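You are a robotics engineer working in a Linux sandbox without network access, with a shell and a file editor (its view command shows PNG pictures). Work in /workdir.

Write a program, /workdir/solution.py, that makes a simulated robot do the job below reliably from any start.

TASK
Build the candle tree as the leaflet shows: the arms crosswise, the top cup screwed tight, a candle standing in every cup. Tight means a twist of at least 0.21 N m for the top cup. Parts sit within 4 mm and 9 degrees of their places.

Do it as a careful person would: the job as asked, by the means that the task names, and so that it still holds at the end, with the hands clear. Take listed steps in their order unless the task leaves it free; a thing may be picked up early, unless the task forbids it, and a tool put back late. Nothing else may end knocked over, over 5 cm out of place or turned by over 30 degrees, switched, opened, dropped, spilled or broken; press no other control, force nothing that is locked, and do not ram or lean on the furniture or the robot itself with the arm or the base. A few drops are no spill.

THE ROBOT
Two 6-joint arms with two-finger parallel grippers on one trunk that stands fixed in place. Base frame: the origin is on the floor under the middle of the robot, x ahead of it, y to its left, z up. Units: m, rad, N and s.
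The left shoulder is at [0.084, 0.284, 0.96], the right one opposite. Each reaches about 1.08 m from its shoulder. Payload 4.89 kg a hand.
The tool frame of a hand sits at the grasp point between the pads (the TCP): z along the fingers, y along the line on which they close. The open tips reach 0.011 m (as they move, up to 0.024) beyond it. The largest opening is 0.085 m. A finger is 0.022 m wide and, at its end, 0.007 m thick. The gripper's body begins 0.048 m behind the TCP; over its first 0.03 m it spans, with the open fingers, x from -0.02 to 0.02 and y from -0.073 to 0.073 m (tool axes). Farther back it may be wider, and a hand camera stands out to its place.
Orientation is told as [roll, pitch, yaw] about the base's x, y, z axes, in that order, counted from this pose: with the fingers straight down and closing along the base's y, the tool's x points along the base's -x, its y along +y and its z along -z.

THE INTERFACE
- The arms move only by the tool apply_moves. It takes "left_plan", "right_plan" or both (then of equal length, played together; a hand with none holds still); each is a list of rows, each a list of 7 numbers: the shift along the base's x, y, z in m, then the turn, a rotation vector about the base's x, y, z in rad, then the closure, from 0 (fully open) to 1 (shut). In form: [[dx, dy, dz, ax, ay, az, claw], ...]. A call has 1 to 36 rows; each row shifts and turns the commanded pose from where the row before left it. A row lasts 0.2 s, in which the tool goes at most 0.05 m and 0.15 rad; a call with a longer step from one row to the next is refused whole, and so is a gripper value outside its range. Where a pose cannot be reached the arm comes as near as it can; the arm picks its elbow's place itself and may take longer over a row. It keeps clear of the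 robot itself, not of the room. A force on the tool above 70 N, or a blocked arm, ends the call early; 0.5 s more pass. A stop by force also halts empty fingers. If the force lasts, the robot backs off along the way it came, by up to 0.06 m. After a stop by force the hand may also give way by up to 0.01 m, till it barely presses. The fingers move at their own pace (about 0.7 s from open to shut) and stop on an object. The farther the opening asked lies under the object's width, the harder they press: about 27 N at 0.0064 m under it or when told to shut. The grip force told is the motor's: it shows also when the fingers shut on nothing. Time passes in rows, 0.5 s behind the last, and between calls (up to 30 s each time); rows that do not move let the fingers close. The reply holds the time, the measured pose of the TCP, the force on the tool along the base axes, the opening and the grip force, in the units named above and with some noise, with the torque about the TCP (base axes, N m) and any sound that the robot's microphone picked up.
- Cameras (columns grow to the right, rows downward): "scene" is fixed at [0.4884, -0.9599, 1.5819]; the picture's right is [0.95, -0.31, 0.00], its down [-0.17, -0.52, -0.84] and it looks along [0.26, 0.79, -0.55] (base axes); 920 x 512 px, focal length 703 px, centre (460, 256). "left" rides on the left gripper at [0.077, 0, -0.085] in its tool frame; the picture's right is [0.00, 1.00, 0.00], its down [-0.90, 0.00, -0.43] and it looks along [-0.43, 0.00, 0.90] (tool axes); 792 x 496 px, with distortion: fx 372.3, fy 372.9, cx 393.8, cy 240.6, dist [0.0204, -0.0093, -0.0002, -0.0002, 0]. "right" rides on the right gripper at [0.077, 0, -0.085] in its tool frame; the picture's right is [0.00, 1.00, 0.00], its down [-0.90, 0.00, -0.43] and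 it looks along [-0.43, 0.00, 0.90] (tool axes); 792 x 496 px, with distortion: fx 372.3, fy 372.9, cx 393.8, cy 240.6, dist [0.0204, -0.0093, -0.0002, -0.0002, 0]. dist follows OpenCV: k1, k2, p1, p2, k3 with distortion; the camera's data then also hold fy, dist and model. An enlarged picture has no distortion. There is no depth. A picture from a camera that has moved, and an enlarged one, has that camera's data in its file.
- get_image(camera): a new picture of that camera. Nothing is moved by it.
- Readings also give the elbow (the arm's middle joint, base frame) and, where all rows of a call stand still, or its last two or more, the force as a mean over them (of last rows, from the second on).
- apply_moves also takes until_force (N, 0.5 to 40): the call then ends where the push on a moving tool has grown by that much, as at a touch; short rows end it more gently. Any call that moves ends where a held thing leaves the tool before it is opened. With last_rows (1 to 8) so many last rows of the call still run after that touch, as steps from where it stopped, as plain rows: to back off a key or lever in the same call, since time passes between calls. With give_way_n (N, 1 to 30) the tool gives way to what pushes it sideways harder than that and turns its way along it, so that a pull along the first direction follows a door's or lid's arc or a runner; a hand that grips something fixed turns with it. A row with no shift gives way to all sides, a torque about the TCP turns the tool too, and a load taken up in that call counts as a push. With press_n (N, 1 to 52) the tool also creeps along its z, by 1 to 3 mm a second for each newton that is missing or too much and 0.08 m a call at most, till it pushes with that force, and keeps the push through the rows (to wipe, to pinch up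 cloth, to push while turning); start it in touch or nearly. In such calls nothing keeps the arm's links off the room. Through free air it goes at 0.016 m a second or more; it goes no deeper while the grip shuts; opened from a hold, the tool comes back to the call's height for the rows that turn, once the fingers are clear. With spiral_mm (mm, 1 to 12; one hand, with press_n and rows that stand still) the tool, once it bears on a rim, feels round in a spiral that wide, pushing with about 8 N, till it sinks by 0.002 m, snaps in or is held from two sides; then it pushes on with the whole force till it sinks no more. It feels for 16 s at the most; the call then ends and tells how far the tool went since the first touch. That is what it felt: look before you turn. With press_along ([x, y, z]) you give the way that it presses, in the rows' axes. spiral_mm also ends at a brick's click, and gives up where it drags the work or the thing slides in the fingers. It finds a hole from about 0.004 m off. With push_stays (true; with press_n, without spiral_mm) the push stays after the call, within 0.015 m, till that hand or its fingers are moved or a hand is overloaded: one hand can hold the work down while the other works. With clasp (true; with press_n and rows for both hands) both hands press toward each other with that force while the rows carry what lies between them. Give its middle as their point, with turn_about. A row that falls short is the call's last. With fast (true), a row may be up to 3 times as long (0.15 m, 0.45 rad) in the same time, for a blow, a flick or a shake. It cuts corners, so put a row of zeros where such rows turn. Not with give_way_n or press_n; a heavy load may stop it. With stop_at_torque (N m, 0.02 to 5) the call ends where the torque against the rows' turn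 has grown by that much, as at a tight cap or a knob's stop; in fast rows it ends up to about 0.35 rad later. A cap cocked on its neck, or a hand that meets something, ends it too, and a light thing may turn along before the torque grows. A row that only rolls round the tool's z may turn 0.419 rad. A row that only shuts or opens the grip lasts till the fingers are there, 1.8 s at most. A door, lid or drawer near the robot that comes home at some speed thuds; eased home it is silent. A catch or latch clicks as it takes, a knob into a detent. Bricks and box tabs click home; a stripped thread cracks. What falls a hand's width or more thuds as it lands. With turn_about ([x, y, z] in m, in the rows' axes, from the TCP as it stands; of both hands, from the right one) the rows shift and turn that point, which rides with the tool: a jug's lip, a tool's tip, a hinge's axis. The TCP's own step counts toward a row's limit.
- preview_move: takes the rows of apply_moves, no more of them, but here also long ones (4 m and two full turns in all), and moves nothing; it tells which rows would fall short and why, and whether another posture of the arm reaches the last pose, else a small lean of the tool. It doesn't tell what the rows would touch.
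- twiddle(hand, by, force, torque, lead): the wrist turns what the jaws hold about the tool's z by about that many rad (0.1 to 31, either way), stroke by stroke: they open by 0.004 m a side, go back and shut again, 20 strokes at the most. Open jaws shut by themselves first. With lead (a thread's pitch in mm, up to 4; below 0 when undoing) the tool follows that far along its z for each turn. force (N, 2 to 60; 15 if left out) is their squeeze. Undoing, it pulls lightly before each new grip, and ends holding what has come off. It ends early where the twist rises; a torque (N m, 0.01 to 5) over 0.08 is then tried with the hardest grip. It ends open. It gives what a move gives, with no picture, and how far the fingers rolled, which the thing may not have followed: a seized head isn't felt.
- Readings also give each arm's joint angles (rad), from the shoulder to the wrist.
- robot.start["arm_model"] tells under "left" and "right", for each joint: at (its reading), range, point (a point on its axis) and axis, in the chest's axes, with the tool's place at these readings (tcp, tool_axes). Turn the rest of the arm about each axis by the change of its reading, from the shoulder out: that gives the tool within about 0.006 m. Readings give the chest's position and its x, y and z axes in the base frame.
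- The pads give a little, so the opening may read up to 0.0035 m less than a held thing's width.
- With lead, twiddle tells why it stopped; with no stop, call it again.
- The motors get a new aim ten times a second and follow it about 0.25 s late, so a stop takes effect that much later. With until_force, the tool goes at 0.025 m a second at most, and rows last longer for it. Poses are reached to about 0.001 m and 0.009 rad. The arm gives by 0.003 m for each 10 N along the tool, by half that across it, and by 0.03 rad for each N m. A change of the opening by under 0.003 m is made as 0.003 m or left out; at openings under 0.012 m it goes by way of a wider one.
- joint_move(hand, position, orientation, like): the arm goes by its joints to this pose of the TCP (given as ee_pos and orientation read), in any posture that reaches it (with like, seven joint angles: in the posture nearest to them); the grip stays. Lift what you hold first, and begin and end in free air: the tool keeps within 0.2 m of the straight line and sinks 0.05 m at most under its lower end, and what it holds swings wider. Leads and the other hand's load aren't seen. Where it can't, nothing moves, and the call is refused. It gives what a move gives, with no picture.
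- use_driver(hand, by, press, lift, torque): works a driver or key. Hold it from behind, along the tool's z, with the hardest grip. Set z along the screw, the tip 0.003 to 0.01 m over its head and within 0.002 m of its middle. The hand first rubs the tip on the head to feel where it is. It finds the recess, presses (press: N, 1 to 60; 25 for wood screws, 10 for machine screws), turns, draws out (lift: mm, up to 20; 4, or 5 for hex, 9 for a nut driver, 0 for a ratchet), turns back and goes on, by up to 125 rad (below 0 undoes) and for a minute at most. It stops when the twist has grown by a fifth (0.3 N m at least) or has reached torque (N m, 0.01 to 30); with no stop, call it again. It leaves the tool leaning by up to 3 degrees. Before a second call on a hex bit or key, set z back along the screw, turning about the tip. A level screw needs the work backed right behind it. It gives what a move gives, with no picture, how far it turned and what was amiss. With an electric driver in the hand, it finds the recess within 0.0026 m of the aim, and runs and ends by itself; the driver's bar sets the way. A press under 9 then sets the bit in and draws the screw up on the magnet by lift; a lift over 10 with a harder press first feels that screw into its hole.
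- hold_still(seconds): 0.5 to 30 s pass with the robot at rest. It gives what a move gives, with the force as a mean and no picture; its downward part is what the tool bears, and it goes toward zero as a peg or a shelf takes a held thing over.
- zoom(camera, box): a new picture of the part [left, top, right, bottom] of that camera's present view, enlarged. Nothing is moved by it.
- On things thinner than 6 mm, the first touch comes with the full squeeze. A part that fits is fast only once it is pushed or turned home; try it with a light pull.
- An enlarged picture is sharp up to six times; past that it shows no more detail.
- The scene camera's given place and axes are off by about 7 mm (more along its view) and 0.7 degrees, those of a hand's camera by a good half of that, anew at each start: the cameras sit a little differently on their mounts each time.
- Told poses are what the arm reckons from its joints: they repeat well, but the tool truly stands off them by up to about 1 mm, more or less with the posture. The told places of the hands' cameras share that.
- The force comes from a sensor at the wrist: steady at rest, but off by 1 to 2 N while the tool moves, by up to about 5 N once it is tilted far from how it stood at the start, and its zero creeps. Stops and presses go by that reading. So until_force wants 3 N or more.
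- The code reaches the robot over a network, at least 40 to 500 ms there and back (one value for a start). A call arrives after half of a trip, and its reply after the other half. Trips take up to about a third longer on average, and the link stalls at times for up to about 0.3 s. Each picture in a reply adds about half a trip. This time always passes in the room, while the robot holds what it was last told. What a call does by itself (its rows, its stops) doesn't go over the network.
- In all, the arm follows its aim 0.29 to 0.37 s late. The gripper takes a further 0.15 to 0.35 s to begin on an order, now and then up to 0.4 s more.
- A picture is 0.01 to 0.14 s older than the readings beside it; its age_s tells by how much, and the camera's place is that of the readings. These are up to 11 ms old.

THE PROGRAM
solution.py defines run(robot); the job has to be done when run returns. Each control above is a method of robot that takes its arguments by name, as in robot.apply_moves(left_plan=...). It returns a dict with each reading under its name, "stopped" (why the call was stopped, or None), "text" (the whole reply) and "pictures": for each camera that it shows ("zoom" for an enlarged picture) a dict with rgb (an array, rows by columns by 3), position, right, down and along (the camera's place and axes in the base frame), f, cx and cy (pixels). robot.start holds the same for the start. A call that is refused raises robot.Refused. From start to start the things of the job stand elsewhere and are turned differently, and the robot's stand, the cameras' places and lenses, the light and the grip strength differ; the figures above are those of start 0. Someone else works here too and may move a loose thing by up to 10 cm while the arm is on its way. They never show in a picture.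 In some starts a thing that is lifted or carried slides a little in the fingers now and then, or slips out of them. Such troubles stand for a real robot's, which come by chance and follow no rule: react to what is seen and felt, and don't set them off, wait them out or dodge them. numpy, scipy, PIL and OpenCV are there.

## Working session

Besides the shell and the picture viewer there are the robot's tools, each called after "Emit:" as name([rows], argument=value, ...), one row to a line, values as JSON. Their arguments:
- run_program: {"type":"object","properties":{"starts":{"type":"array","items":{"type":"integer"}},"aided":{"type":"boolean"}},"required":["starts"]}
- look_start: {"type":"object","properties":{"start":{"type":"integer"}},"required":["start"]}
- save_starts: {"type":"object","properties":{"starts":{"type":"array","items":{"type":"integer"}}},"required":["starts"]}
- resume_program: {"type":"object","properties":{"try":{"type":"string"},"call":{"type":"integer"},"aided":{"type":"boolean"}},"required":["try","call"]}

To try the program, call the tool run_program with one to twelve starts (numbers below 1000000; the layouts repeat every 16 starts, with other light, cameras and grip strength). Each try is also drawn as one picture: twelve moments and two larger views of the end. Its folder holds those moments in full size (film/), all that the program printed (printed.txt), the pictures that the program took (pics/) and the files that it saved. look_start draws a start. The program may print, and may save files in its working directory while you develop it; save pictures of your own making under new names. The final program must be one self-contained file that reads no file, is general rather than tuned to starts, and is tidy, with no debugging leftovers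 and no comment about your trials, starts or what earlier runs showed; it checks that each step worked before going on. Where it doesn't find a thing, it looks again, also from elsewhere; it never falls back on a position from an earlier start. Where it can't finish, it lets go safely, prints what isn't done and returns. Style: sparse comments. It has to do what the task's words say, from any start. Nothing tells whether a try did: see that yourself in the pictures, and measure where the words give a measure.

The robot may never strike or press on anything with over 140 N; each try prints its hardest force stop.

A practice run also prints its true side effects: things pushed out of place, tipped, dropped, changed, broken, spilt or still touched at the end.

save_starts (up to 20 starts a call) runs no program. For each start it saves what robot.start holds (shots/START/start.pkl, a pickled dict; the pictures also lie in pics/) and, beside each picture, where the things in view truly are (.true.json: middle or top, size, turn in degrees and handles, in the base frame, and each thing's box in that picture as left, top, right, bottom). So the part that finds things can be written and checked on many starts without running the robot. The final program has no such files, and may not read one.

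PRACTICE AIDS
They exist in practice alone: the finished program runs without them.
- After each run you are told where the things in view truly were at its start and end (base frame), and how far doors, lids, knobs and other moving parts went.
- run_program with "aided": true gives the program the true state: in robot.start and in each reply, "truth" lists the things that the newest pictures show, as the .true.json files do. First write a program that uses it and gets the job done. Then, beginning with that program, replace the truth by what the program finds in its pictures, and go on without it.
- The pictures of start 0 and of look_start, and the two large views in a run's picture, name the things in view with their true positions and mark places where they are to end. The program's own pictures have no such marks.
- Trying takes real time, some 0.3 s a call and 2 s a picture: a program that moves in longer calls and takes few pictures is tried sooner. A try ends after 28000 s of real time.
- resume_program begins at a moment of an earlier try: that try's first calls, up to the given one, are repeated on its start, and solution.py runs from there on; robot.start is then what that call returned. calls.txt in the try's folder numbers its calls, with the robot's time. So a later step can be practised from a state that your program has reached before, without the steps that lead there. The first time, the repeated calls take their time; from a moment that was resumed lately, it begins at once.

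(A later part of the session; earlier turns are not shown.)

```bash
cd /workdir; wc -l dev/p*.py; cat dev/p7_job.py
```

```text
  167 dev/p1_geometry.py
  225 dev/p2_hand.py
  208 dev/p3_sight.py
   73 dev/p4_fit.py
  181 dev/p5_find.py
  254 dev/p6_plan.py
  499 dev/p7_job.py
   94 dev/p8_dev.py
 1701 total


KIT = {'leaflet': 1, 'long arm': 1, 'medium arm': 1, 'short arm': 1, 'candle': 7, 'top cup': 1, 'bead': 3}
SCAN = [(0.74, 0.46), (0.96, 0.46), (0.96, 0.12), (0.74, 0.12), (0.74, -0.38), (0.96, -0.35), (0.88, -0.06)]


class Job:
    def __init__(self, robot):
        self.troubles = Trouble, robot.Refused
        self.hands = [Hand(robot, 'left'), Hand(robot, 'right')]
        self.table = Table()
        self.things = []  # all that is known, but for what a hand holds
        self.doubted = set()  # things that were not as expected from near
        self.steps = leaflet_steps(0)
        self.calibrated = self.tight = self.checked = False

    @property
    def foot(self):
        return first('foot', self.things)

    @property
    def tree(self):
        return [thing for thing in self.things if carries(self.foot, thing)]

    @property
    def near_hand(self):
        return self.hands[int(self.foot.T[1, 3] < 0)]

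    def undone(self):
        def done(step):
            return any(t.kind == step.kind and t.base and t.base.kind == step.on and norm((t.place - step.place)[:3, 3]) < 0.01
                       for t in self.things)
        return [step for step in self.steps if not done(step)]

    def missing(self):
        counts = {kind: count - sum(t.kind == kind for t in self.things) for kind, count in KIT.items()}
        return {kind: count for kind, count in counts.items() if count > 0}

    # Getting about

    def park(self, hand):
        if flat_distance(hand.aim, hand.home) > 0.01:
            hand.travel(hand.home, solids_of(self.things), self.table.height)

    def go(self, hand, goal):
        self.park(self.hands[hand is self.hands[0]])
        hand.travel(goal, solids_of(self.things), self.table.height)

    def first_clear(self, hand, poses, room):
        poses = np.array(poses)
        clear = np.minimum(*hand.room(poses, hand.balls, solids_of(self.things), self.table.height)) > room
        return next(iter(poses[clear & (hand.posture(poses)[0] > 0.002)]), None)

    # Looking

    def look_at(self, hand, point, distance, roll=0.0, tilt=0):
        """A view of a point, or none if the camera can't be brought there."""
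        toward = np.arctan2(*(point - hand.shoulder)[1::-1])
        poses = []
        for more_tilt, farther in itertools.product((0, 8, 16, 24, 32, 40), (0, 0.04, 0.08)):
            T = pointing([0, 0, 0], toward, (tilt + more_tilt) * DEG) @ spin(roll)
            poses.append(frame(point - apply(T @ hand.camera, (distance + farther) * Z[None])[0]) @ T)
        pose = self.first_clear(hand, [T for T in poses if T[2, 3] > self.table.height + 0.17] or poses, 0.025)
        if pose is None:
            return []
        self.go(hand, pose)
        return [hand.see()]

    def scan(self, roll):
        return [view for x, y in SCAN
                for view in self.look_at(self.hands[y < 0], np.array([x, y, self.table.height]), 0.43, roll, -10)]

    def look_closely(self, point):
        hand = self.hands[int(point[1] < 0)]
        return [hand.zoom(view, point, 0.5) for roll in (-1, 1) for view in self.look_at(hand, point, 0.26, roll)]

    def circle_foot(self, hands):
        """Views of the foot from several sides, and enlarged ones of its rod."""
        views, zooms = [], []
        for hand, (roll, tilt) in itertools.product(hands, ((-1.6, 0), (0, 25), (1.6, 0))):
            for view in self.look_at(hand, self.foot.T[:3, 3] + 0.08 * Z, 0.25, roll, tilt):
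                views.append(view)
                zooms += [hand.zoom(view, self.foot.T[:3, 3] + 0.1 * Z, 1 / 3)] if roll else []
        return views, zooms

    def circle_tree(self):
        return [view for roll in (-1, 0, 1) for view in self.look_at(self.near_hand, self.foot.T[:3, 3] + 0.13 * Z, 0.3, roll, 10)]

    def calibrate(self, views):
        """Finds the table's height, the foot and the other things, and how the cameras sit on their mounts."""
        for hand in self.hands:
            hand.wood = np.median(np.concatenate([v.tints()[v.uncovered([]) > 0][::20] for v in views if v.hand is hand]), 0)
        mounts = [Unknown(hand, 'mount', hand.mount, spread(0.004, 0.008)) for hand in self.hands]
        plan = Map(views, [], Table(), 0.005)
        height = max(np.arange(0.6, 0.9, 0.01), key=lambda h: plan.colour_scores('foot', frame(h * Z))[0].max())
        self.things = [Thing('foot', T) for T in plan.matches('foot', frame(height * Z), 1)]
        if not self.things or fit(views, [resting(self.foot, turn=0.001, height=0.02)], 0.015, shared=mounts)[0] < SEEN:
            raise Trouble('the foot is not in sight')
        self.table.height = self.foot.T[2, 3]
        self.table.find_edges(views, self.foot)
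        self.find_standing(views, ['leaflet'])
        near, zooms = self.circle_foot(self.hands[::-1])
        views = views + near
        shared = mounts + [Unknown(view, 'error', view.error, spread(0.0003, 0.0007)) for view in views]
        if fit(views, [resting(self.foot, turn=0.001, height=0.01)], 0.012, shared=mounts)[0] < SEEN:
            raise Trouble('the foot has moved')
        self.foot.put(frame(self.foot.T[:3, 3], rod_turn(zooms, self.foot) * Z))
        fit(views, [resting(self.foot, turn=0.001, height=0.01)], 0.003, shared=shared)
        self.table.height = self.foot.T[2, 3]
        self.find_standing(views, KIT)
        parts = [resting(t, turn=0.001 if t is self.foot else 0.1) for t in self.things if t.kind in ('foot', *HEIGHT)]
        fit(views, parts, 0.002, self.things, shared, level=0.005)
        self.table.height = self.foot.T[2, 3]
        self.calibrated = True
        note('calibrated', self.table.height, self.table.low, self.table.high, [np.r_[h.mount[:3, 3], turn_between(np.eye(4), h.mount)] * 1000 for h in self.hands])  #dev

    def find_standing(self, views, kinds):
        for kind, count in self.missing().items():
            if kind in kinds:
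                self.things += find(kind, views, [t for t in self.things if t.kind != 'rack'], self.table, count)
        # The rack is told by the candles that stand in it.
        feet = np.array([t.T[:3, 3] for t in self.things if racked(t, self.table)])
        rack = loose('rack', self.things)
        if len(feet) and distance_to(solids_of(rack), feet).max() > -0.003 or len(feet) == KIT['candle']:
            middle, (length, width), turn = cv2.minAreaRect(np.float32(feet[:, :2]))
            self.things = [t for t in self.things if t not in rack]
            self.things.append(Thing('rack', frame([*middle, self.table.height], (turn + 90 * (length < width)) * DEG * Z)))

    def find_missing(self, views):
        """Looks for parts that were moved or dropped, and then from near to see how they lie."""
        self.find_standing(views, ['leaflet', 'candle'])
        for kind, count in self.missing().items():
            guesses = guess(kind, views, self.things, self.table, rests(kind), count) if kind in HEIGHT else []
            for likely in sift(guesses, views, self.things, self.table, MAYBE)[:count + 2]:
                if kind in self.missing():
                    near = self.look_closely(likely.middle) or views
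                    self.things += sift([g for g in guesses if same_place(g, likely)], near, self.things, self.table,
                                        FOUND if near is views else SEEN, 0.003)[:1]

    def sight_tree(self, views, turn=0.003, hidden=0.0):
        """Corrects the places of the foot and of what it bears; returns how well each was seen."""
        parts = [resting(t, 0.003, turn) if t is self.foot else resting(t, 0.0005, 0.05 if t.kind in SPAN else 0.001)
                 for t in self.tree]
        support = dict(zip(self.tree, fit(views, parts, 0.003, self.things, hidden=hidden)))
        note('  tree', [(t.kind, round(q, 2), (u.change[:3] * 1000).round(1).tolist(), round(u.change[5] / DEG, 1)) for (t, q), u in zip(support.items(), parts) if q])  #dev
        return support

    def sight_turn(self, views, most=90):
        """Finds how far the tree has turned, by its arms."""
        def match(T):
            arms = [Thing(t.kind, T @ t.place) for t in self.tree if t.kind in SPAN]
            return sum(fit(views, [resting(arm, 0.001, 0.02) for arm in arms], 0.004))

        self.foot.put(max(self.foot.T @ spin(np.arange(-most, most, 5) * DEG), key=match))
        return self.sight_tree(views, 0.1)

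    def find_foot(self, views):
        """Finds the foot again after it was moved; its turn is told by the arms, or else by the rod."""
        foot = self.foot
        plan = Map(views, [t for t in self.things if t.kind in ('rack', 'leaflet')], self.table, 0.0025)
        for T in plan.matches('foot', frame(self.table.height * Z), 1):
            foot.put(frame(T[:3, 3], heading(foot.T) * Z))
        fit(views, [resting(foot, turn=0.001)], 0.01, self.things)
        near, zooms = self.circle_foot([self.near_hand])
        fit(near, [resting(foot, turn=0.001)], 0.003, self.things)
        if first('long arm', self.tree):
            self.sight_turn(near)
        else:
            foot.put(foot.T @ spin((rod_turn(zooms, foot) - heading(foot.T) + np.pi / 4) % (np.pi / 2) - np.pi / 4))
        if self.sight_tree(near)[foot] < SEEN:
            raise Trouble('the foot is not in sight')

    def inspect_tree(self):
        """Notes from near by which cups have their candles, and whether a lost part has dropped into its place."""
        views = self.circle_tree()
        support = self.sight_tree(views)
        self.things = [t for t in self.things if t.kind != 'candle' or support.get(t, 1) > SEEN]
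        for step in [step for i, step in enumerate(self.undone()) if i == 0 or step.kind == 'candle']:
            if step.kind in self.missing() and step.kind != 'top cup' and first(step.on, self.tree):
                thing = step.fulfilled(self.tree)
                seen, = fit(views, [resting(thing, 0.0005, 0.05)], 0.002, self.things)
                note('  adopt', step.kind, round(seen, 2))  #dev
                self.things += [thing] if seen > SEEN else []
        return support

    def take_stock(self, views):
        """Forgets what is no longer where it was, and looks for it."""
        support = self.sight_tree(views)
        if support[self.foot] < SEEN or support.get(first('long arm', self.tree), 1) < SEEN:
            self.find_foot(views)
        parts = [t for kind in HEIGHT for t in loose(kind, self.things)]
        if parts:
            support = dict(zip(parts, fit(views, [resting(t, 0.002, 0.03) for t in parts], 0.002, self.things)))
            note('  stock', [(t.kind, round(q, 2)) for t, q in support.items()])  #dev
            self.things = [t for t in self.things if t not in support or support[t] > SEEN and t not in self.doubted]
        if first('candle', self.tree):
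            self.inspect_tree()
        self.find_missing(views)
        if self.missing():
            self.inspect_tree()

    def look_around(self, roll):
        views = self.scan(roll)
        if self.calibrated:
            self.take_stock(views)
        else:
            self.calibrate(views)
        if self.missing():
            self.find_missing(views + self.scan(1.2 if roll <= 0 else -1.2))
        audit_all(self)  #dev

    def sight_loose(self, hand, thing):
        unknown = resting(thing, 0.003, 0.001 if thing is self.foot else 0.05, tilt=0.05 if askew(thing, self.table) else 0.001)
        support, = fit([hand.see()], [unknown], 0.003, self.things, hidden=FOUND)
        note('  loose', thing.kind, round(support, 2), unknown.change[:3] * 1000, round(unknown.change[5] / DEG, 1), audit(thing))  #dev
        if support < SEEN:
            self.doubted.add(thing)
            raise Trouble(f'the {thing.kind} is not where it was')

    def sight_held(self, hand, view, knocked=False):
        """Measures how the part lies in the fingers: it may have slid along the pads, and tilted if it was knocked."""
        thing, before, results = hand.held, hand.held.place, []
        sigma = spread([0.001, 0.0004, 0.001], [0.004, 0.03 if knocked else 0.006, 0.01])
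        for x, z in itertools.product((0, -0.003, 0.003), repeat=2):
            thing.place = frame([x, 0, z]) @ before
            support, = fit([view], [Unknown(thing, 'place', hand.T @ frame(0.01 * Z), sigma)], 0.002, self.things)
            results.append((support - 0.03 * bool(results), thing.place))
            if results[0][0] > 0.7:
                break
        support, thing.place = max(results, key=lambda result: result[0])
        note('  held', thing.kind, round(support, 2), (thing.place - before)[:3, 3] * 1000, turn_between(before, thing.place) / DEG, audit(thing))  #dev

    # Handling

    def take(self, transfer):
        hand, thing = transfer.hand, transfer.thing
        note('take', thing.kind, hand.name, round(transfer.score, 3), 'tilt', round(180 - lean(transfer.grip) / DEG), transfer.opening, transfer.width, transfer.source[:3, 3], 'relay' * (transfer.spot is not None))  #dev
        thing.put(transfer.source)
        hand.open(transfer.opening)
        self.go(hand, raised(thing.T @ inv(transfer.grip), HOVER))
        self.sight_loose(hand, thing)
        try:
            hand.settle(raised(thing.T @ inv(transfer.grip), HOVER), 0.0015)
            hand.slide(thing.T @ inv(transfer.grip), 0.005, until_force=6)
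            self.sight_loose(hand, thing)
            if norm((hand.T - thing.T @ inv(transfer.grip))[:3, 3]) > 0.004:
                raise Trouble(f'the fingers could not get around the {thing.kind}')
            hand.settle(thing.T @ inv(transfer.grip), 0.001)
            hand.open(0)
            if abs(hand.gap - transfer.width) > 0.004:
                raise Trouble(f'the fingers did not close on the {thing.kind}')
        except Trouble:
            self.doubted.add(thing)
            hand.open(transfer.opening)
            hand.lift(HOVER)
            raise
        self.things.remove(thing)
        height = max((0.035, 0.025), key=lambda h: min(clearance(thing.kind, raised(thing.T, h), self.things), 0.005))
        thing.put(thing.T, hand)
        thing.place[1, 3] = transfer.grip[1, 3]
        hand.held, hand.width = thing, hand.gap
        hand.lift(height)

    def lower(self, hand, goal):
        """Lowers the held part till it touches; returns how far it is then above the goal."""
        hand.slide(raised(hand.aim, -over(hand.held, goal) - 0.003), 0.003, until_force=4)
        note('  lower', round(over(hand.held, goal) * 1000, 1), (hand.held.T - goal)[:2, 3] * 1000)  #dev
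        return over(hand.held, goal)

    def seat(self, hand, goal):
        """Lowers the held part over the rod or into a cup, easing it in where it catches; tells whether it got there."""
        push, entered = (5, 0.0125) if hand.held.kind == 'candle' else (7, 0.005)
        for _ in range(4):
            before = over(hand.held, goal)
            if self.lower(hand, goal) > 0.003:
                hand.press(push, 8, give_way_n=1)
                note('  pressed', round(over(hand.held, goal) * 1000, 1), (hand.held.T - goal)[:2, 3] * 1000)  #dev
            if over(hand.held, goal) > entered:
                hand.press(push, 2, spiral_mm=4)
                note('  spiral', round(over(hand.held, goal) * 1000, 1), (hand.held.T - goal)[:2, 3] * 1000)  #dev
            if not 0.003 < over(hand.held, goal) < before - 0.001:
                break
        return over(hand.held, goal) < (0.004 if hand.held.kind == 'top cup' else 0.007)

    def let_go(self, hand, opening, rise, T, base=None):
        thing, hand.held = hand.held, None
        thing.put(T, base)
        self.things.append(thing)
        hand.open(opening)
        hand.lift(max(rise, HOVER))

    def set_down(self, hand, spots):
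        """Puts the held part on the first of the spots that the hand can get to."""
        thing = hand.held
        for spot in spots:
            _, goal, opening = best_pose(hand, alike(spot, thing.kind), thing.place, hand.width, 0, solids_of(self.things), self.table)
            if goal is not None:
                break
        else:
            raise Trouble(f'no place to put the {thing.kind} down')
        self.go(hand, raised(goal @ inv(thing.place), 0.03))
        if thing.kind != 'foot':
            self.sight_held(hand, hand.see())
        hand.settle(raised(goal @ inv(thing.place), 0.02))
        if self.lower(hand, goal) > 0.009:
            hand.lift(0.03)
            self.things.append(Thing('obstacle', goal))
            raise Trouble(f'something is under the {thing.kind}')
        self.let_go(hand, opening, 0, goal)
        self.sight_loose(hand, thing)

    def mount(self, hand, step):
        """Brings the held part to its place on the tree."""
        thing, base = hand.held, first(step.on, self.things)
        goals = alike(base.T @ step.place, step.kind)
        if step.kind == 'top cup':
            goals = goals[np.abs(hand.posture(goals @ inv(thing.place))[1] + 2.3) < 0.3]
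        _, goal, opening = best_pose(hand, goals, thing.place, hand.width, step.rise, solids_of(self.things), self.table)
        if goal is None:
            raise Trouble(f'the {step.kind} lies badly in the fingers')
        place = inv(base.T) @ goal
        if not any(self.insert(hand, step, base, place @ spin(turn * DEG), turn != 0) for turn in (0, 4, -4)):
            raise Trouble(f'the {step.kind} does not go to its place')
        if step.kind == 'top cup':
            self.screw(hand, base.T @ place)
            support = self.sight_turn([hand.see()], 45)[thing]
        else:
            self.let_go(hand, opening, step.rise, base.T @ place, base)
            support = self.sight_tree([hand.see()])[thing]
        note('  placed', round(support, 2), audit(thing))  #dev
        if support < SEEN and not (step.kind == 'top cup' and self.tight):
            self.things.remove(thing)
            raise Trouble(f'the {step.kind} is not seen in its place')

    def insert(self, hand, step, base, place, again):
        """Lines the held part up over its place and lowers it; if it doesn't go in, lifts it off again."""
        thing = hand.held

        def above(height):
            return raised(base.T @ place @ inv(thing.place), step.rise + height)

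        sides = [above(up) @ frame(side * Y) for up in (0.008, 0.025) for side in (0.035, -0.035)]
        beside = self.first_clear(hand, sorted(sides, key=lambda T: -hand.sight(T, inv(T) @ above(0) @ thing.place, solids_of(self.things))), 0.006)
        views = []
        for pose in [above(0.004)] if beside is None else [beside, above(0.004)]:
            self.go(hand, pose)
            views.append(hand.see())
            self.sight_held(hand, views[-1], again)
            if self.sight_tree(views, hidden=FOUND)[base] < SEEN:
                raise Trouble(f'the {base.kind} is not where it was')
        note('  base', audit(base))  #dev
        hand.settle(above(0))
        if step.kind == 'top cup':
            if self.seat(hand, raised(base.T @ place, THREAD)):
                return self.engage(hand)
        elif self.seat(hand, base.T @ place):
            return True
        return hand.sticks(max((above(0.004) - hand.T)[2, 3], 0.012))

    def engage(self, hand):
        """Turns the top cup onto its thread under a light push; tells whether it then withstands a light pull."""
        hand.follow(hand.aim @ spin(np.linspace(0.1, FIRST_TURN, 36)), press_n=6)
        hand.aim = hand.T
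        holds = hand.sticks(0.018)
        note('  engage', holds, hand.read('force'))  #dev
        if not holds:
            hand.follow(hand.aim @ spin(np.linspace(-0.1, -FIRST_TURN, 36)))
        return holds

    def screw(self, hand, T):
        """Runs the top cup down to just short of its seat and tightens it."""
        cup, hand.held = hand.held, None
        seated = T @ inv(cup.place)
        cup.put(T, self.foot)
        self.things.append(cup)
        turn = 2 * np.pi * THREAD / PITCH - FIRST_TURN
        for _ in range(8):
            stopped = hand.call('twiddle', hand=hand.name, by=min(turn, 31) if turn > 0.3 else 12, force=15, lead=1000 * PITCH)
            hand.aim, turn = hand.T, turn - hand.state['fingers rolled']
            if (stopped or turn <= 0.3) and self.tighten(hand, seated[2, 3] + 0.005):
                self.tight = True
                break
        hand.lift(HOVER)

    def tighten(self, hand, level):
        """Turns the top cup till the wrist feels enough twist, pushing down so that the foot doesn't turn along."""
        hand.open(WIDTH['top cup'] + 0.012)
        hand.slide(raised(hand.aim, level - hand.aim[2, 3]) @ spin(-2 - hand.posture(hand.aim[None])[1][0]))
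        unloaded = np.mean([hand.twist(0) for _ in range(4)])
        hand.open(0)
        hand.follow([raised(hand.aim, -0.006)])
        torques = np.zeros(1)
        while len(torques) < 36 and (torques > TIGHT).sum() < 5:
            torques = np.append(torques, hand.twist(0.12 if torques[-1] < 0.2 else 0.04) - unloaded)
        note('  torques', torques, unloaded, hand.read('force'))  #dev
        hand.follow([raised(hand.aim, 0.006)])
        hand.open(WIDTH['top cup'] + 0.012)
        return (torques > TIGHT).sum() == 5

    # The job

    def bring(self, transfer, spot=None):
        if transfer is None:
            raise Trouble('the foot cannot be brought within reach')
        self.take(transfer)
        self.set_down(transfer.hand, [transfer.spot if spot is None else spot])

    def site_foot(self):
        """Moves the foot, if need be, to where the whole tree is within reach."""
        foot = self.foot
        site, quarter = choose_site(self.hands, foot, self.things, self.table)
        note('site', (site - foot.T)[:2, 3], quarter, heading(foot.T) / DEG)  #dev
        if flat_distance(site, foot.T) > 0.01:
            for thing in in_the_way(site, self.things):
                self.bring(set_aside(self.hands, thing, site, self.things, self.table))
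            self.bring(plan(self.hands, foot, alike(site, 'foot'), 0, self.things, self.table), site)
            foot.put(frame(foot.T[:3, 3], heading(site) * Z))
        self.steps = leaflet_steps(quarter)

    def do(self, step):
        for _ in range(5):
            goal = first(step.on, self.things).T @ step.place
            helps = (make_way(self.hands, thing, self.things, self.table) for thing in loose(step.kind, self.things))
            transfer = choose(self.hands, step.kind, goal, step.rise, self.things, self.table) or next(filter(None, helps), None)
            if transfer is None:
                break
            if transfer.spot is None:
                self.take(transfer)
                return self.mount(transfer.hand, step)
            self.bring(transfer)
        raise Trouble(f'no {step.kind} can be brought to its place')

    def check(self):
        support = self.inspect_tree()
        if self.undone() or min(support[t] for t in support if t.kind in SPAN) < SEEN:
            raise Trouble('a part is not seen in its place')
        self.checked = True

    def empty(self, hand):
        if hand.held:
            self.set_down(hand, itertools.islice(free_spots(self.hands, hand.held, self.things, self.table), 30))

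    def back_off(self, trouble):
        """Frees the fingers after a slip, and takes the hands straight up as far as there is room."""
        if isinstance(trouble, Slip):
            trouble.hand.open(trouble.hand.width + 0.008)
            if trouble.thing.kind == 'foot':
                T = trouble.thing.T
                trouble.thing.put(frame([*T[:2, 3], self.table.height], heading(T) * Z))
                self.things.append(trouble.thing)
        for hand in self.hands:
            way = raised(hand.aim, np.arange(0.01, self.table.height + 0.22 - hand.aim[2, 3], 0.01))
            hand.follow(list(itertools.takewhile(lambda T: self.first_clear(hand, [T], -0.002) is not None, way)))

    def work(self):
        """Does the steps; after a trouble it takes a new look and goes on, as long as that gets it further."""
        tries, left = 0, len(self.steps)
        while tries < 5 and not self.checked:
            try:
                for hand in self.hands:
                    self.empty(hand)
                self.look_around((0, 0, 0.7, -0.7, 0)[tries])
                if len(self.tree) == 1:
                    self.site_foot()
                while self.undone():
                    self.do(self.undone()[0])
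                self.check()
            except self.troubles as trouble:
                print(f'Trouble: {trouble}')
                note('TROUBLE', trouble)  #dev
                with contextlib.suppress(*self.troubles):
                    self.back_off(trouble)
                tries, left = 1 if len(self.undone()) < left else tries + 1, min(left, len(self.undone()))

    def leave(self):
        for hand in self.hands:
            with contextlib.suppress(*self.troubles):
                self.empty(hand)
            with contextlib.suppress(*self.troubles):
                if hand.held:
                    self.lower(hand, frame(self.table.height * Z))
                    self.let_go(hand, hand.width + 0.01, 0, hand.held.T)
                self.park(hand)

    def report(self):
        for step in self.undone():
            print(f'Not done: {step.kind} on the {step.on}')
        if not self.tight:
            print('Not done: screwing the top cup tight')
        print('The candle tree is built.' if self.checked and self.tight else 'The candle tree is not finished.')


def run(robot):
    robot = Recorder(robot)  #dev
    job = Job(robot)
    LAST['job'] = job  #dev
    job.work()
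    job.leave()
    job.report()
```

```bash
cd /workdir; cat dev/p6_plan.py; cat dev/p8_dev.py; cat dev/build.py
```

```text
def symmetries(kind):
    """Turns of a part that make no difference."""
    count = 2 if kind in SPAN else 4 if kind == 'foot' else 24
    turns = spin(np.arange(count) * 2 * np.pi / count)
    return np.concatenate([turns, turns @ frame(BEAD_HEIGHT * Z, np.pi * X)]) if kind == 'bead' else turns


def alike(T, kind):
    turns = symmetries(kind)
    return T @ turns[turns[:, 2, 2] > 0]


def fallen(thing):
    return thing.kind in WIDTH and abs(thing.T[2, 2]) < 0.8


def grips(thing, to_table):
    """Ways to hold a thing: a cost, the thing's pose in the tool's frame, and its width between the pads."""
    kind = thing.kind

    def depth(height, tilt, corner):
        """How near the fingertips a point at this height must lie for them to stay off the ground."""
        return max(0.0235 - (height - corner * np.sin(abs(tilt) * DEG)) / np.cos(tilt * DEG), 0.008)

    def grip(x, height, tilt, yaw=0.0, width=WIDTH.get(kind), above=0.0015, cost=0.0):
        shift = frame([-0.004 * np.sin(tilt * DEG), 0, -depth(height - above, tilt, 0.008)])
        return cost + 0.0002 * abs(tilt), inv(pointing([x, 0, height], yaw, tilt * DEG) @ shift), width

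    def fallen_grip(height, tilt, slope):
        deep = max(depth(WIDTH[kind] / 2 - 0.002, slope - abs(tilt), 0.011), depth(height - 0.0015, min(abs(tilt), 65), 0.011))
        return 0.0002 * abs(tilt), inv(pointing([0, 0, height], 0, tilt * DEG) @ frame(-deep * Z)), WIDTH[kind]

    height = 0.062 if kind == 'candle' else 0.014
    if kind == 'foot':
        return [grip(0, 0.12, tilt) for tilt in (0, 15, 30)]
    if kind in SPAN:
        neck = min(0.044, SPAN[kind] - 0.028)
        ways = [grip(0, 0.008, tilt, width=0.028) for tilt in (0, 12, 22, 30, -12, -22)]
        ways += [grip(x, 0.008, tilt, width=0.022, cost=0.007) for tilt in (0, 15, 30) for x in (neck, -neck)]
        return ways + [grip(SPAN[kind], 0.02, tilt, yaw * np.pi / 6, 0.028, above=0.013, cost=0.012)
                       for tilt in (0, 20) for yaw in range(12) if to_table]
    if fallen(thing):
        slope = np.arccos(abs(thing.T[2, 2])) / DEG
        return [fallen_grip(min(height, 0.05), sign * tilt, slope) for tilt in (36, 45, 55, 65, 90) for sign in (1, -1)]
    if kind == 'top cup':
        return [grip(0, 0.016, tilt, above=0.004) for tilt in ((0, 12, 24, 36) if to_table else (0,))]
    return [grip(0, height, tilt) for tilt in (0, 12, 24, 30, 36, 42)]


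def rate(hand, poses, grip, rise, gap, solids, table):
    """Scores of a thing's poses, come to from straight above, by room, reach and view; below zero where they won't do."""
    score, poses, balls = np.full(len(poses), -1.0), poses @ inv(grip), finger_balls(gap)
    ways = raised(poses[:, None], np.linspace(0, max(rise, HOVER), int(rise / 0.025) + 4))
    spare, roll = (a.reshape(ways.shape[:2]) for a in hand.posture(ways.reshape(-1, 4, 4))[:2])
    lowest = (apply(poses, balls[:, :3])[..., 2] - balls[:, 3]).min(1) - table.height
    usable = (spare.min(1) > 0) & (lowest > -0.001) & (np.abs(poses[:, 2, 1]) < 0.25) & (poses[:, 2, 2] < -0.3)
    if usable.any():
        fingers, body = (a.reshape(usable.sum(), -1).min(1) for a in
                         hand.room(ways[usable].reshape(-1, 4, 4), balls, solids, table.height))
        worth = (np.minimum(body, 0.012) + 3 * np.minimum(fingers, 0.005) + np.minimum(spare[usable].min(1), 0.02) / 2
                 + 0.01 * hand.sight(ways[usable], grip, solids).min(1) + 0.001 * (np.pi - np.abs(roll[usable, 0])))
        score[usable] = np.where((fingers > 0.001) & (body > 0.003), worth, -1)
    return score


def best_pose(hand, poses, grip, width, rise, solids, table):
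    """Of the poses that a thing may have, the one best for this grip: score, pose and opening of the fingers."""
    best = -1, None, None
    for extra, cost in ((0.02, 0), (0.013, 0.004), (0.008, 0.01)):
        if best[0] < AMPLE - cost:
            scores = rate(hand, poses, grip, rise, width + extra, solids, table) - cost
            if scores.max() > max(best[0], 0):
                best = scores.max(), poses[scores.argmax()], width + extra
    return best


@dataclasses.dataclass
class Transfer:
    score: float
    hand: Hand
    thing: Thing
    grip: np.ndarray
    width: float
    source: np.ndarray  # the thing's pose, turned as it is to be gripped
    opening: float
    spot: np.ndarray = None  # where it goes, if that is a place on the table


def plan(hands, thing, goals, rise, things, table, to_table=False):
    """The best way for one hand to take a thing and set it down in one of the goal poses, or None."""
    solids = solids_of(other for other in things if other is not thing)
    sources = thing.T @ spin(np.arctan2(thing.T[2, 1], thing.T[2, 0]) * fallen(thing)) @ symmetries(thing.kind)
    best = Transfer(0, *[None] * 6)
    for (cost, grip, width), hand in itertools.product(sorted(grips(thing, to_table), key=lambda way: way[0]), hands):
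        if best.score < AMPLE - cost:
            score, source, opening = best_pose(hand, sources, grip, width, HOVER, solids, table)
            if score - cost > best.score:
                score = min(score, best_pose(hand, goals, grip, width, rise, solids, table)[0]) - cost
                if score > best.score:
                    best = Transfer(score, hand, thing, grip, width, source, opening)
    return best if best.hand else None


def free_spots(hands, thing, things, table):
    """Upright poses for a thing on the table, with room around it and in easy reach, the best first."""
    xs, ys = (np.arange(low, high, 0.03) for low, high in zip(table.low, table.high))
    turns = np.arange(6 if thing.kind in SPAN else 1) * np.pi / 6
    spots = np.array([frame([x, y, table.height]) @ spin(turn) for x in xs for y in ys for turn in turns])
    balls = part_balls(thing.kind)
    points = apply(spots, balls[:, :3])
    solids = solids_of(other for other in things if other is not thing)
    room = np.minimum(*(distance_to(solids, points + height * Z, 0.12) - balls[:, 3] for height in (0, 0.08))).min(1)
    reach = np.max([norm(spots[:, :2, 3] - hand.shoulder[:2], axis=1) for hand in hands], 0)
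    merit = room - 0.1 * flat_distance(spots, thing.T) - np.maximum(reach - 0.86, 0)
    merit[(room < 0.02) | (table.margin(frame(points)).min(1) < 0.05)] = -np.inf
    while merit.max() > -np.inf:
        spot = spots[merit.argmax()]
        yield spot
        merit[(flat_distance(spots, spot) < 0.05) & (spots[:, 0, 0] == spot[0, 0])] = -np.inf


def relay(hands, thing, goals, rise, things, table):
    """A transfer to a spot on the table from which the thing can be brought to its goal (if it has one), or None."""
    others = [other for other in things if other is not thing]
    for spot in itertools.islice(free_spots(hands, thing, things, table), 12):
        transfer = plan(hands, thing, alike(spot, thing.kind), HOVER, things, table, to_table=True)
        onward = transfer if goals is None else transfer and plan(hands, Thing(thing.kind, spot), goals, rise, others, table)
        if onward:
            return dataclasses.replace(transfer, score=min(transfer.score, onward.score), spot=spot)
    return None


def choose(hands, kind, goal, rise, things, table):
    """The best transfer that brings a loose thing of this kind to the goal or nearer to it, or None."""
    best = None
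    for way, enough in ((plan, 0.025), (relay, 0)):
        for thing in sorted(loose(kind, things), key=lambda t: flat_distance(t.T, goal)):
            option = way(hands, thing, alike(goal, kind), rise, things, table)
            if option and (best is None or option.score > best.score + 0.001):
                best = option
            if best and best.score > AMPLE - 0.004:
                break
        if best and best.score > enough:
            break
    return best


def make_way(hands, thing, things, table):
    """A transfer that may help to get at a thing, or None: it is laid another way round, or a neighbour is set aside."""
    kind, others = thing.kind, [other for other in things if other is not thing]
    for spot in itertools.islice(free_spots(hands, thing, things, table), 3 * fallen(thing)):
        for lying in spot @ spin(np.arange(6) * np.pi / 3) @ laid(kind):
            transfer = plan(hands, thing, alike(lying, kind), HOVER, things, table)
            if transfer and plan(hands, Thing(kind, lying), alike(spot, kind), HOVER, others, table):
                return dataclasses.replace(transfer, spot=lying)
    gaps = {t: clearance(kind, thing.T, [t]) for t in others if t.kind in STACK and t.base is None}
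    transfers = (relay(hands, t, None, 0, things, table) for t in sorted(gaps, key=gaps.get) if gaps[t] < 0.05)
    return next(filter(None, transfers), None)


@dataclasses.dataclass
class Step:
    kind: str
    on: str
    place: np.ndarray
    rise: float  # how far above its place the part is clear of rod or cup

    def fulfilled(self, things):
        thing = Thing(self.kind, self.place)
        thing.base = first(self.on, things)
        return thing


def leaflet_steps(quarter):
    steps, height = [], DOME
    for kind in STACK:
        place = spin((quarter + (kind == 'medium arm')) * np.pi / 2) @ frame(height * Z)
        steps.append(Step(kind, 'foot', place, ROD_TOP + 0.008 - height))
        height += HEIGHT[kind]
    steps += [Step('candle', arm, frame([x, 0, ARM_THICK]), 0.023) for arm, span in SPAN.items() for x in (span, -span)]
    return steps + [Step('candle', 'top cup', frame(TOP_CUP_FLOOR * Z), 0.023)]


def first(kind, things):
    return next((thing for thing in things if thing.kind == kind), None)


def loose(kind, things):
    return [thing for thing in things if thing.kind == kind and thing.base is None]


def clearance(kind, T, things):
    balls = part_balls(kind)
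    return (distance_to(solids_of(things), apply(T, balls[:, :3])) - balls[:, 3]).min(-1)


def in_the_way(site, things):
    return [t for t in things if t.kind in STACK and t.base is None and clearance('foot', site, [t]) < 0.02]


def set_aside(hands, thing, site, things, table):
    """A transfer that takes a thing away from where the foot is to go, or None."""
    return relay(hands, thing, None, 0, things + [Thing('foot', site)], table)


def rehearse(hands, site, quarter, things, table, least):
    """The score of the hardest step if the tree is built at this site; gives up once it falls to the least."""
    things = [Thing(t.kind, t.T) for t in things]
    foot, worst = first('foot', things), 1
    if flat_distance(site, foot.T) > 0.01:
        for thing in in_the_way(site, things):
            transfer = set_aside(hands, thing, site, things, table)
            if transfer is None:
                return -1
            thing.put(transfer.spot)
        if not plan(hands, foot, alike(site, 'foot'), HOVER, things, table):
            return -1
        foot.put(site)
    for step in leaflet_steps(quarter):
        base = first(step.on, things)
        goal = base.T @ step.place
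        if not loose(step.kind, things):
            things.append(step.fulfilled(things))
            continue
        transfer = choose(hands, step.kind, goal, step.rise, things, table)
        trace(step.kind, transfer)  #dev
        if transfer is None or transfer.score <= least:
            return -1
        transfer.thing.put(goal, base)
        if clearance(step.kind, goal, [t for t in things if not carries(foot, t)]) < 0.012:
            return -1
        worst = min(worst, transfer.score)
    return worst


def choose_site(hands, foot, things, table):
    """Where the foot should stand, as near as may be to where it is, and along which of its axes the long arm goes."""
    shifts = np.array([[x, y, 0] for x in np.arange(-8, 9) for y in np.arange(-8, 9)]) * 0.025
    sites, moved = frame(shifts) @ foot.T, shifts.any(1)
    cost = moved * (0.008 + 0.03 * norm(shifts, axis=1) + [0.003 * len(in_the_way(site, things)) for site in sites])
    reach = np.min([norm(sites[:, :2, 3] - hand.shoulder[:2], axis=1) for hand in hands], 0)
    room = clearance('foot', sites, [t for t in things if t.kind not in ('foot', *STACK)])
    usable = (reach < 0.875) & (~moved | (room > 0.03) & (table.margin(sites) > 0.09))
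    order = [i for i in np.argsort(cost) if usable[i]][:40]
    best = 0, next((sites[i] for i in order if reach[i] < 0.8), foot.T), 0
    for i, quarter in itertools.product(order, (0, 1)):
        if best[0] > AMPLE - 0.009 - cost[i]:
            break
        score = rehearse(hands, sites[i], quarter, things, table, best[0] + cost[i]) - cost[i]
        if score > best[0]:
            best = score, sites[i], quarter
    return best[1:]


import os, pickle, time
np.set_printoptions(precision=3, suppress=True, linewidth=400, legacy='1.25')
LAST = {}
NAMES = {'candle tree foot': 'foot', 'birch bead': 'bead', 'beeswax candle': 'candle'}
LOG = []
INJECT = []
T0 = time.time()


def note(*a):
    if not LOG: LOG.append(open(os.environ.get('DEVLOG', 'log.txt'), 'w'))
    print(*a, file=LOG[0], flush=True)


def trace(*a): pass


def audit(thing):
    tr = [t for t in LAST.get('truth') or [] if NAMES.get(t['name'], t['name']) == thing.kind]
    if not tr: return ''
    c = (thing.T @ np.r_[0, 0, {'foot': 0.0825, 'bead': 0.014, 'candle': 0.042, 'top cup': 0.0175}.get(thing.kind, 0.0135), 1])[:3]
    t = min(tr, key=lambda t: norm(c - t['centre']))
    period = 90 if thing.kind == 'foot' else 180
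    yaw = f" yaw {(heading(thing.T) / DEG - t['yaw'] + period / 2) % period - period / 2:.1f}" if thing.kind in (*SPAN, 'foot') else ''
    return f"[err {np.round((c - t['centre']) * 1000, 1)}{yaw} lean {lean(thing.T) / DEG:.1f} true {t['tilt']}]"


def twisted(hand):
    tr = hand.robot.get_image(camera=hand.name).get('truth') or []
    return [(t['name'][-4:], t['yaw'], t['centre'][2]) for t in tr if t['name'] in ('top cup', 'candle tree foot')]


def audit_all(job):
    note('things', [(t.kind, t.T[:3, 3].round(3).tolist(), round(heading(t.T) / DEG), round(lean(t.T) / DEG)) for t in job.things], 'missing', job.missing())


class Recorder:
    def __init__(self, robot):
        self.robot, self.start, self.Refused = robot, robot.start, robot.Refused
        self.n, self.file = 0, None
        if not os.environ.get('DEVLOG'):
            self.file = open('replies.pkl', 'wb')
            self.keep(robot.start)

    def keep(self, r):
        if self.file:
            pickle.dump({**r, 'pictures': {k: {a: b for a, b in p.items() if a != 'rgb'} for k, p in (r.get('pictures') or {}).items()}}, self.file)
            self.file.flush()

    def spoil(self, o):
        """Practice only: lets the held part fall."""
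        import random
        job = LAST.get('job')
        if not hasattr(self.__class__, 'dice'):
            self.__class__.dice = d = random.Random(str(self.start['pictures']['scene']['position']) + str(INJECT))
            self.__class__.todo = {(k, d.randrange(n)): d.choice([0, 0, 3, 5, 7, 9, 12]) for k, n in INJECT}
            self.__class__.count, self.__class__.now = {}, [None, 0, None]
            note('inject plan', self.todo)
        hand = next((h for h in job.hands if h.held), None)
        if not hand: self.now[0] = None; return
        if self.now[0] is None:
            k = hand.held.kind.split()[-1]
            self.now[:] = [hand.held, 0, self.todo.get((k, self.count.get(k, 0)))]
            self.count[k] = self.count.get(k, 0) + 1
        key = hand.name + '_plan'
        if key not in o or self.now[2] is None or len(o) > 1: return
        self.now[1] += 1
        if self.now[1] == (1 if self.now[2] == 0 else 2):
            rows = o[key]
            k = len(rows) if self.now[2] == 0 else max(min(self.now[2], len(rows) - 6), 1)
            more = (rows[k:k + 2] + [[0] * 7] * 2)[:2]
            o[key] = rows[:k] + [[*r[:6], 1 - (hand.width + 0.004) / FULL_GAP] for r in more] + [[0] * 6 + [1 - (hand.width + 0.004) / FULL_GAP]] + [[0] * 6 + [1]]
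            note('INJECT', hand.held.kind, self.now[2])
            self.now[2] = None
            return True

    def __getattr__(self, control):
        def call(**o):
            spoilt = INJECT and control == 'apply_moves' and self.spoil(o)
            self.n += 1
            r = getattr(self.robot, control)(**o)
            if spoilt: r['stopped'] = 'the held thing left the tool'
            self.keep(r)
            if r.get('pictures') and r.get('truth') is not None: LAST['truth'] = r['truth']
            h = 'left' if 'left_plan' in o or 'left' in (o.get('hand'), o.get('camera')) else 'right'
            extra = [l[:200] for l in r['text'].split('\n') if not l.startswith(('time', 'left', 'right', 'chest'))] if not r.get('pictures') else []
            opt = {k: v for k, v in o.items() if not k.endswith('_plan') and k not in ('hand', 'camera')}
            g = lambda k: np.array(r.get(f'{h}_{k}', 0))
            if r.get('pictures'): note(f"      #{self.n} {control} {o['camera']} wall {time.time() - T0:.0f} cpu {time.process_time():.0f}")
            else: note(f"      #{self.n} t={r.get('time')} {h[0]} {control[:5]} n={len(o.get(h + '_plan', []))} {opt or ''} p={g('ee_pos')} F={g('force')} M={g('ft_torque')} gap={g('finger_gap')} {extra or ''}")
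            return r
        return call
import glob, re, sys
final = 'final' in sys.argv
text = ''.join(open(f).read() for f in sorted(glob.glob('/workdir/dev/p[1-8]_*.py')) if not (final and 'p8' in f))
if final:
    text = ''.join(l for l in text.splitlines(True) if not l.rstrip().endswith('#dev'))
for a in sys.argv[1:]:
    if a.startswith('['): text = text.replace('INJECT = []', 'INJECT = ' + a)
compile(text, 'solution.py', 'exec')
open('/workdir/solution.py', 'w').write(text)
print(len(text.splitlines()), 'lines')
```

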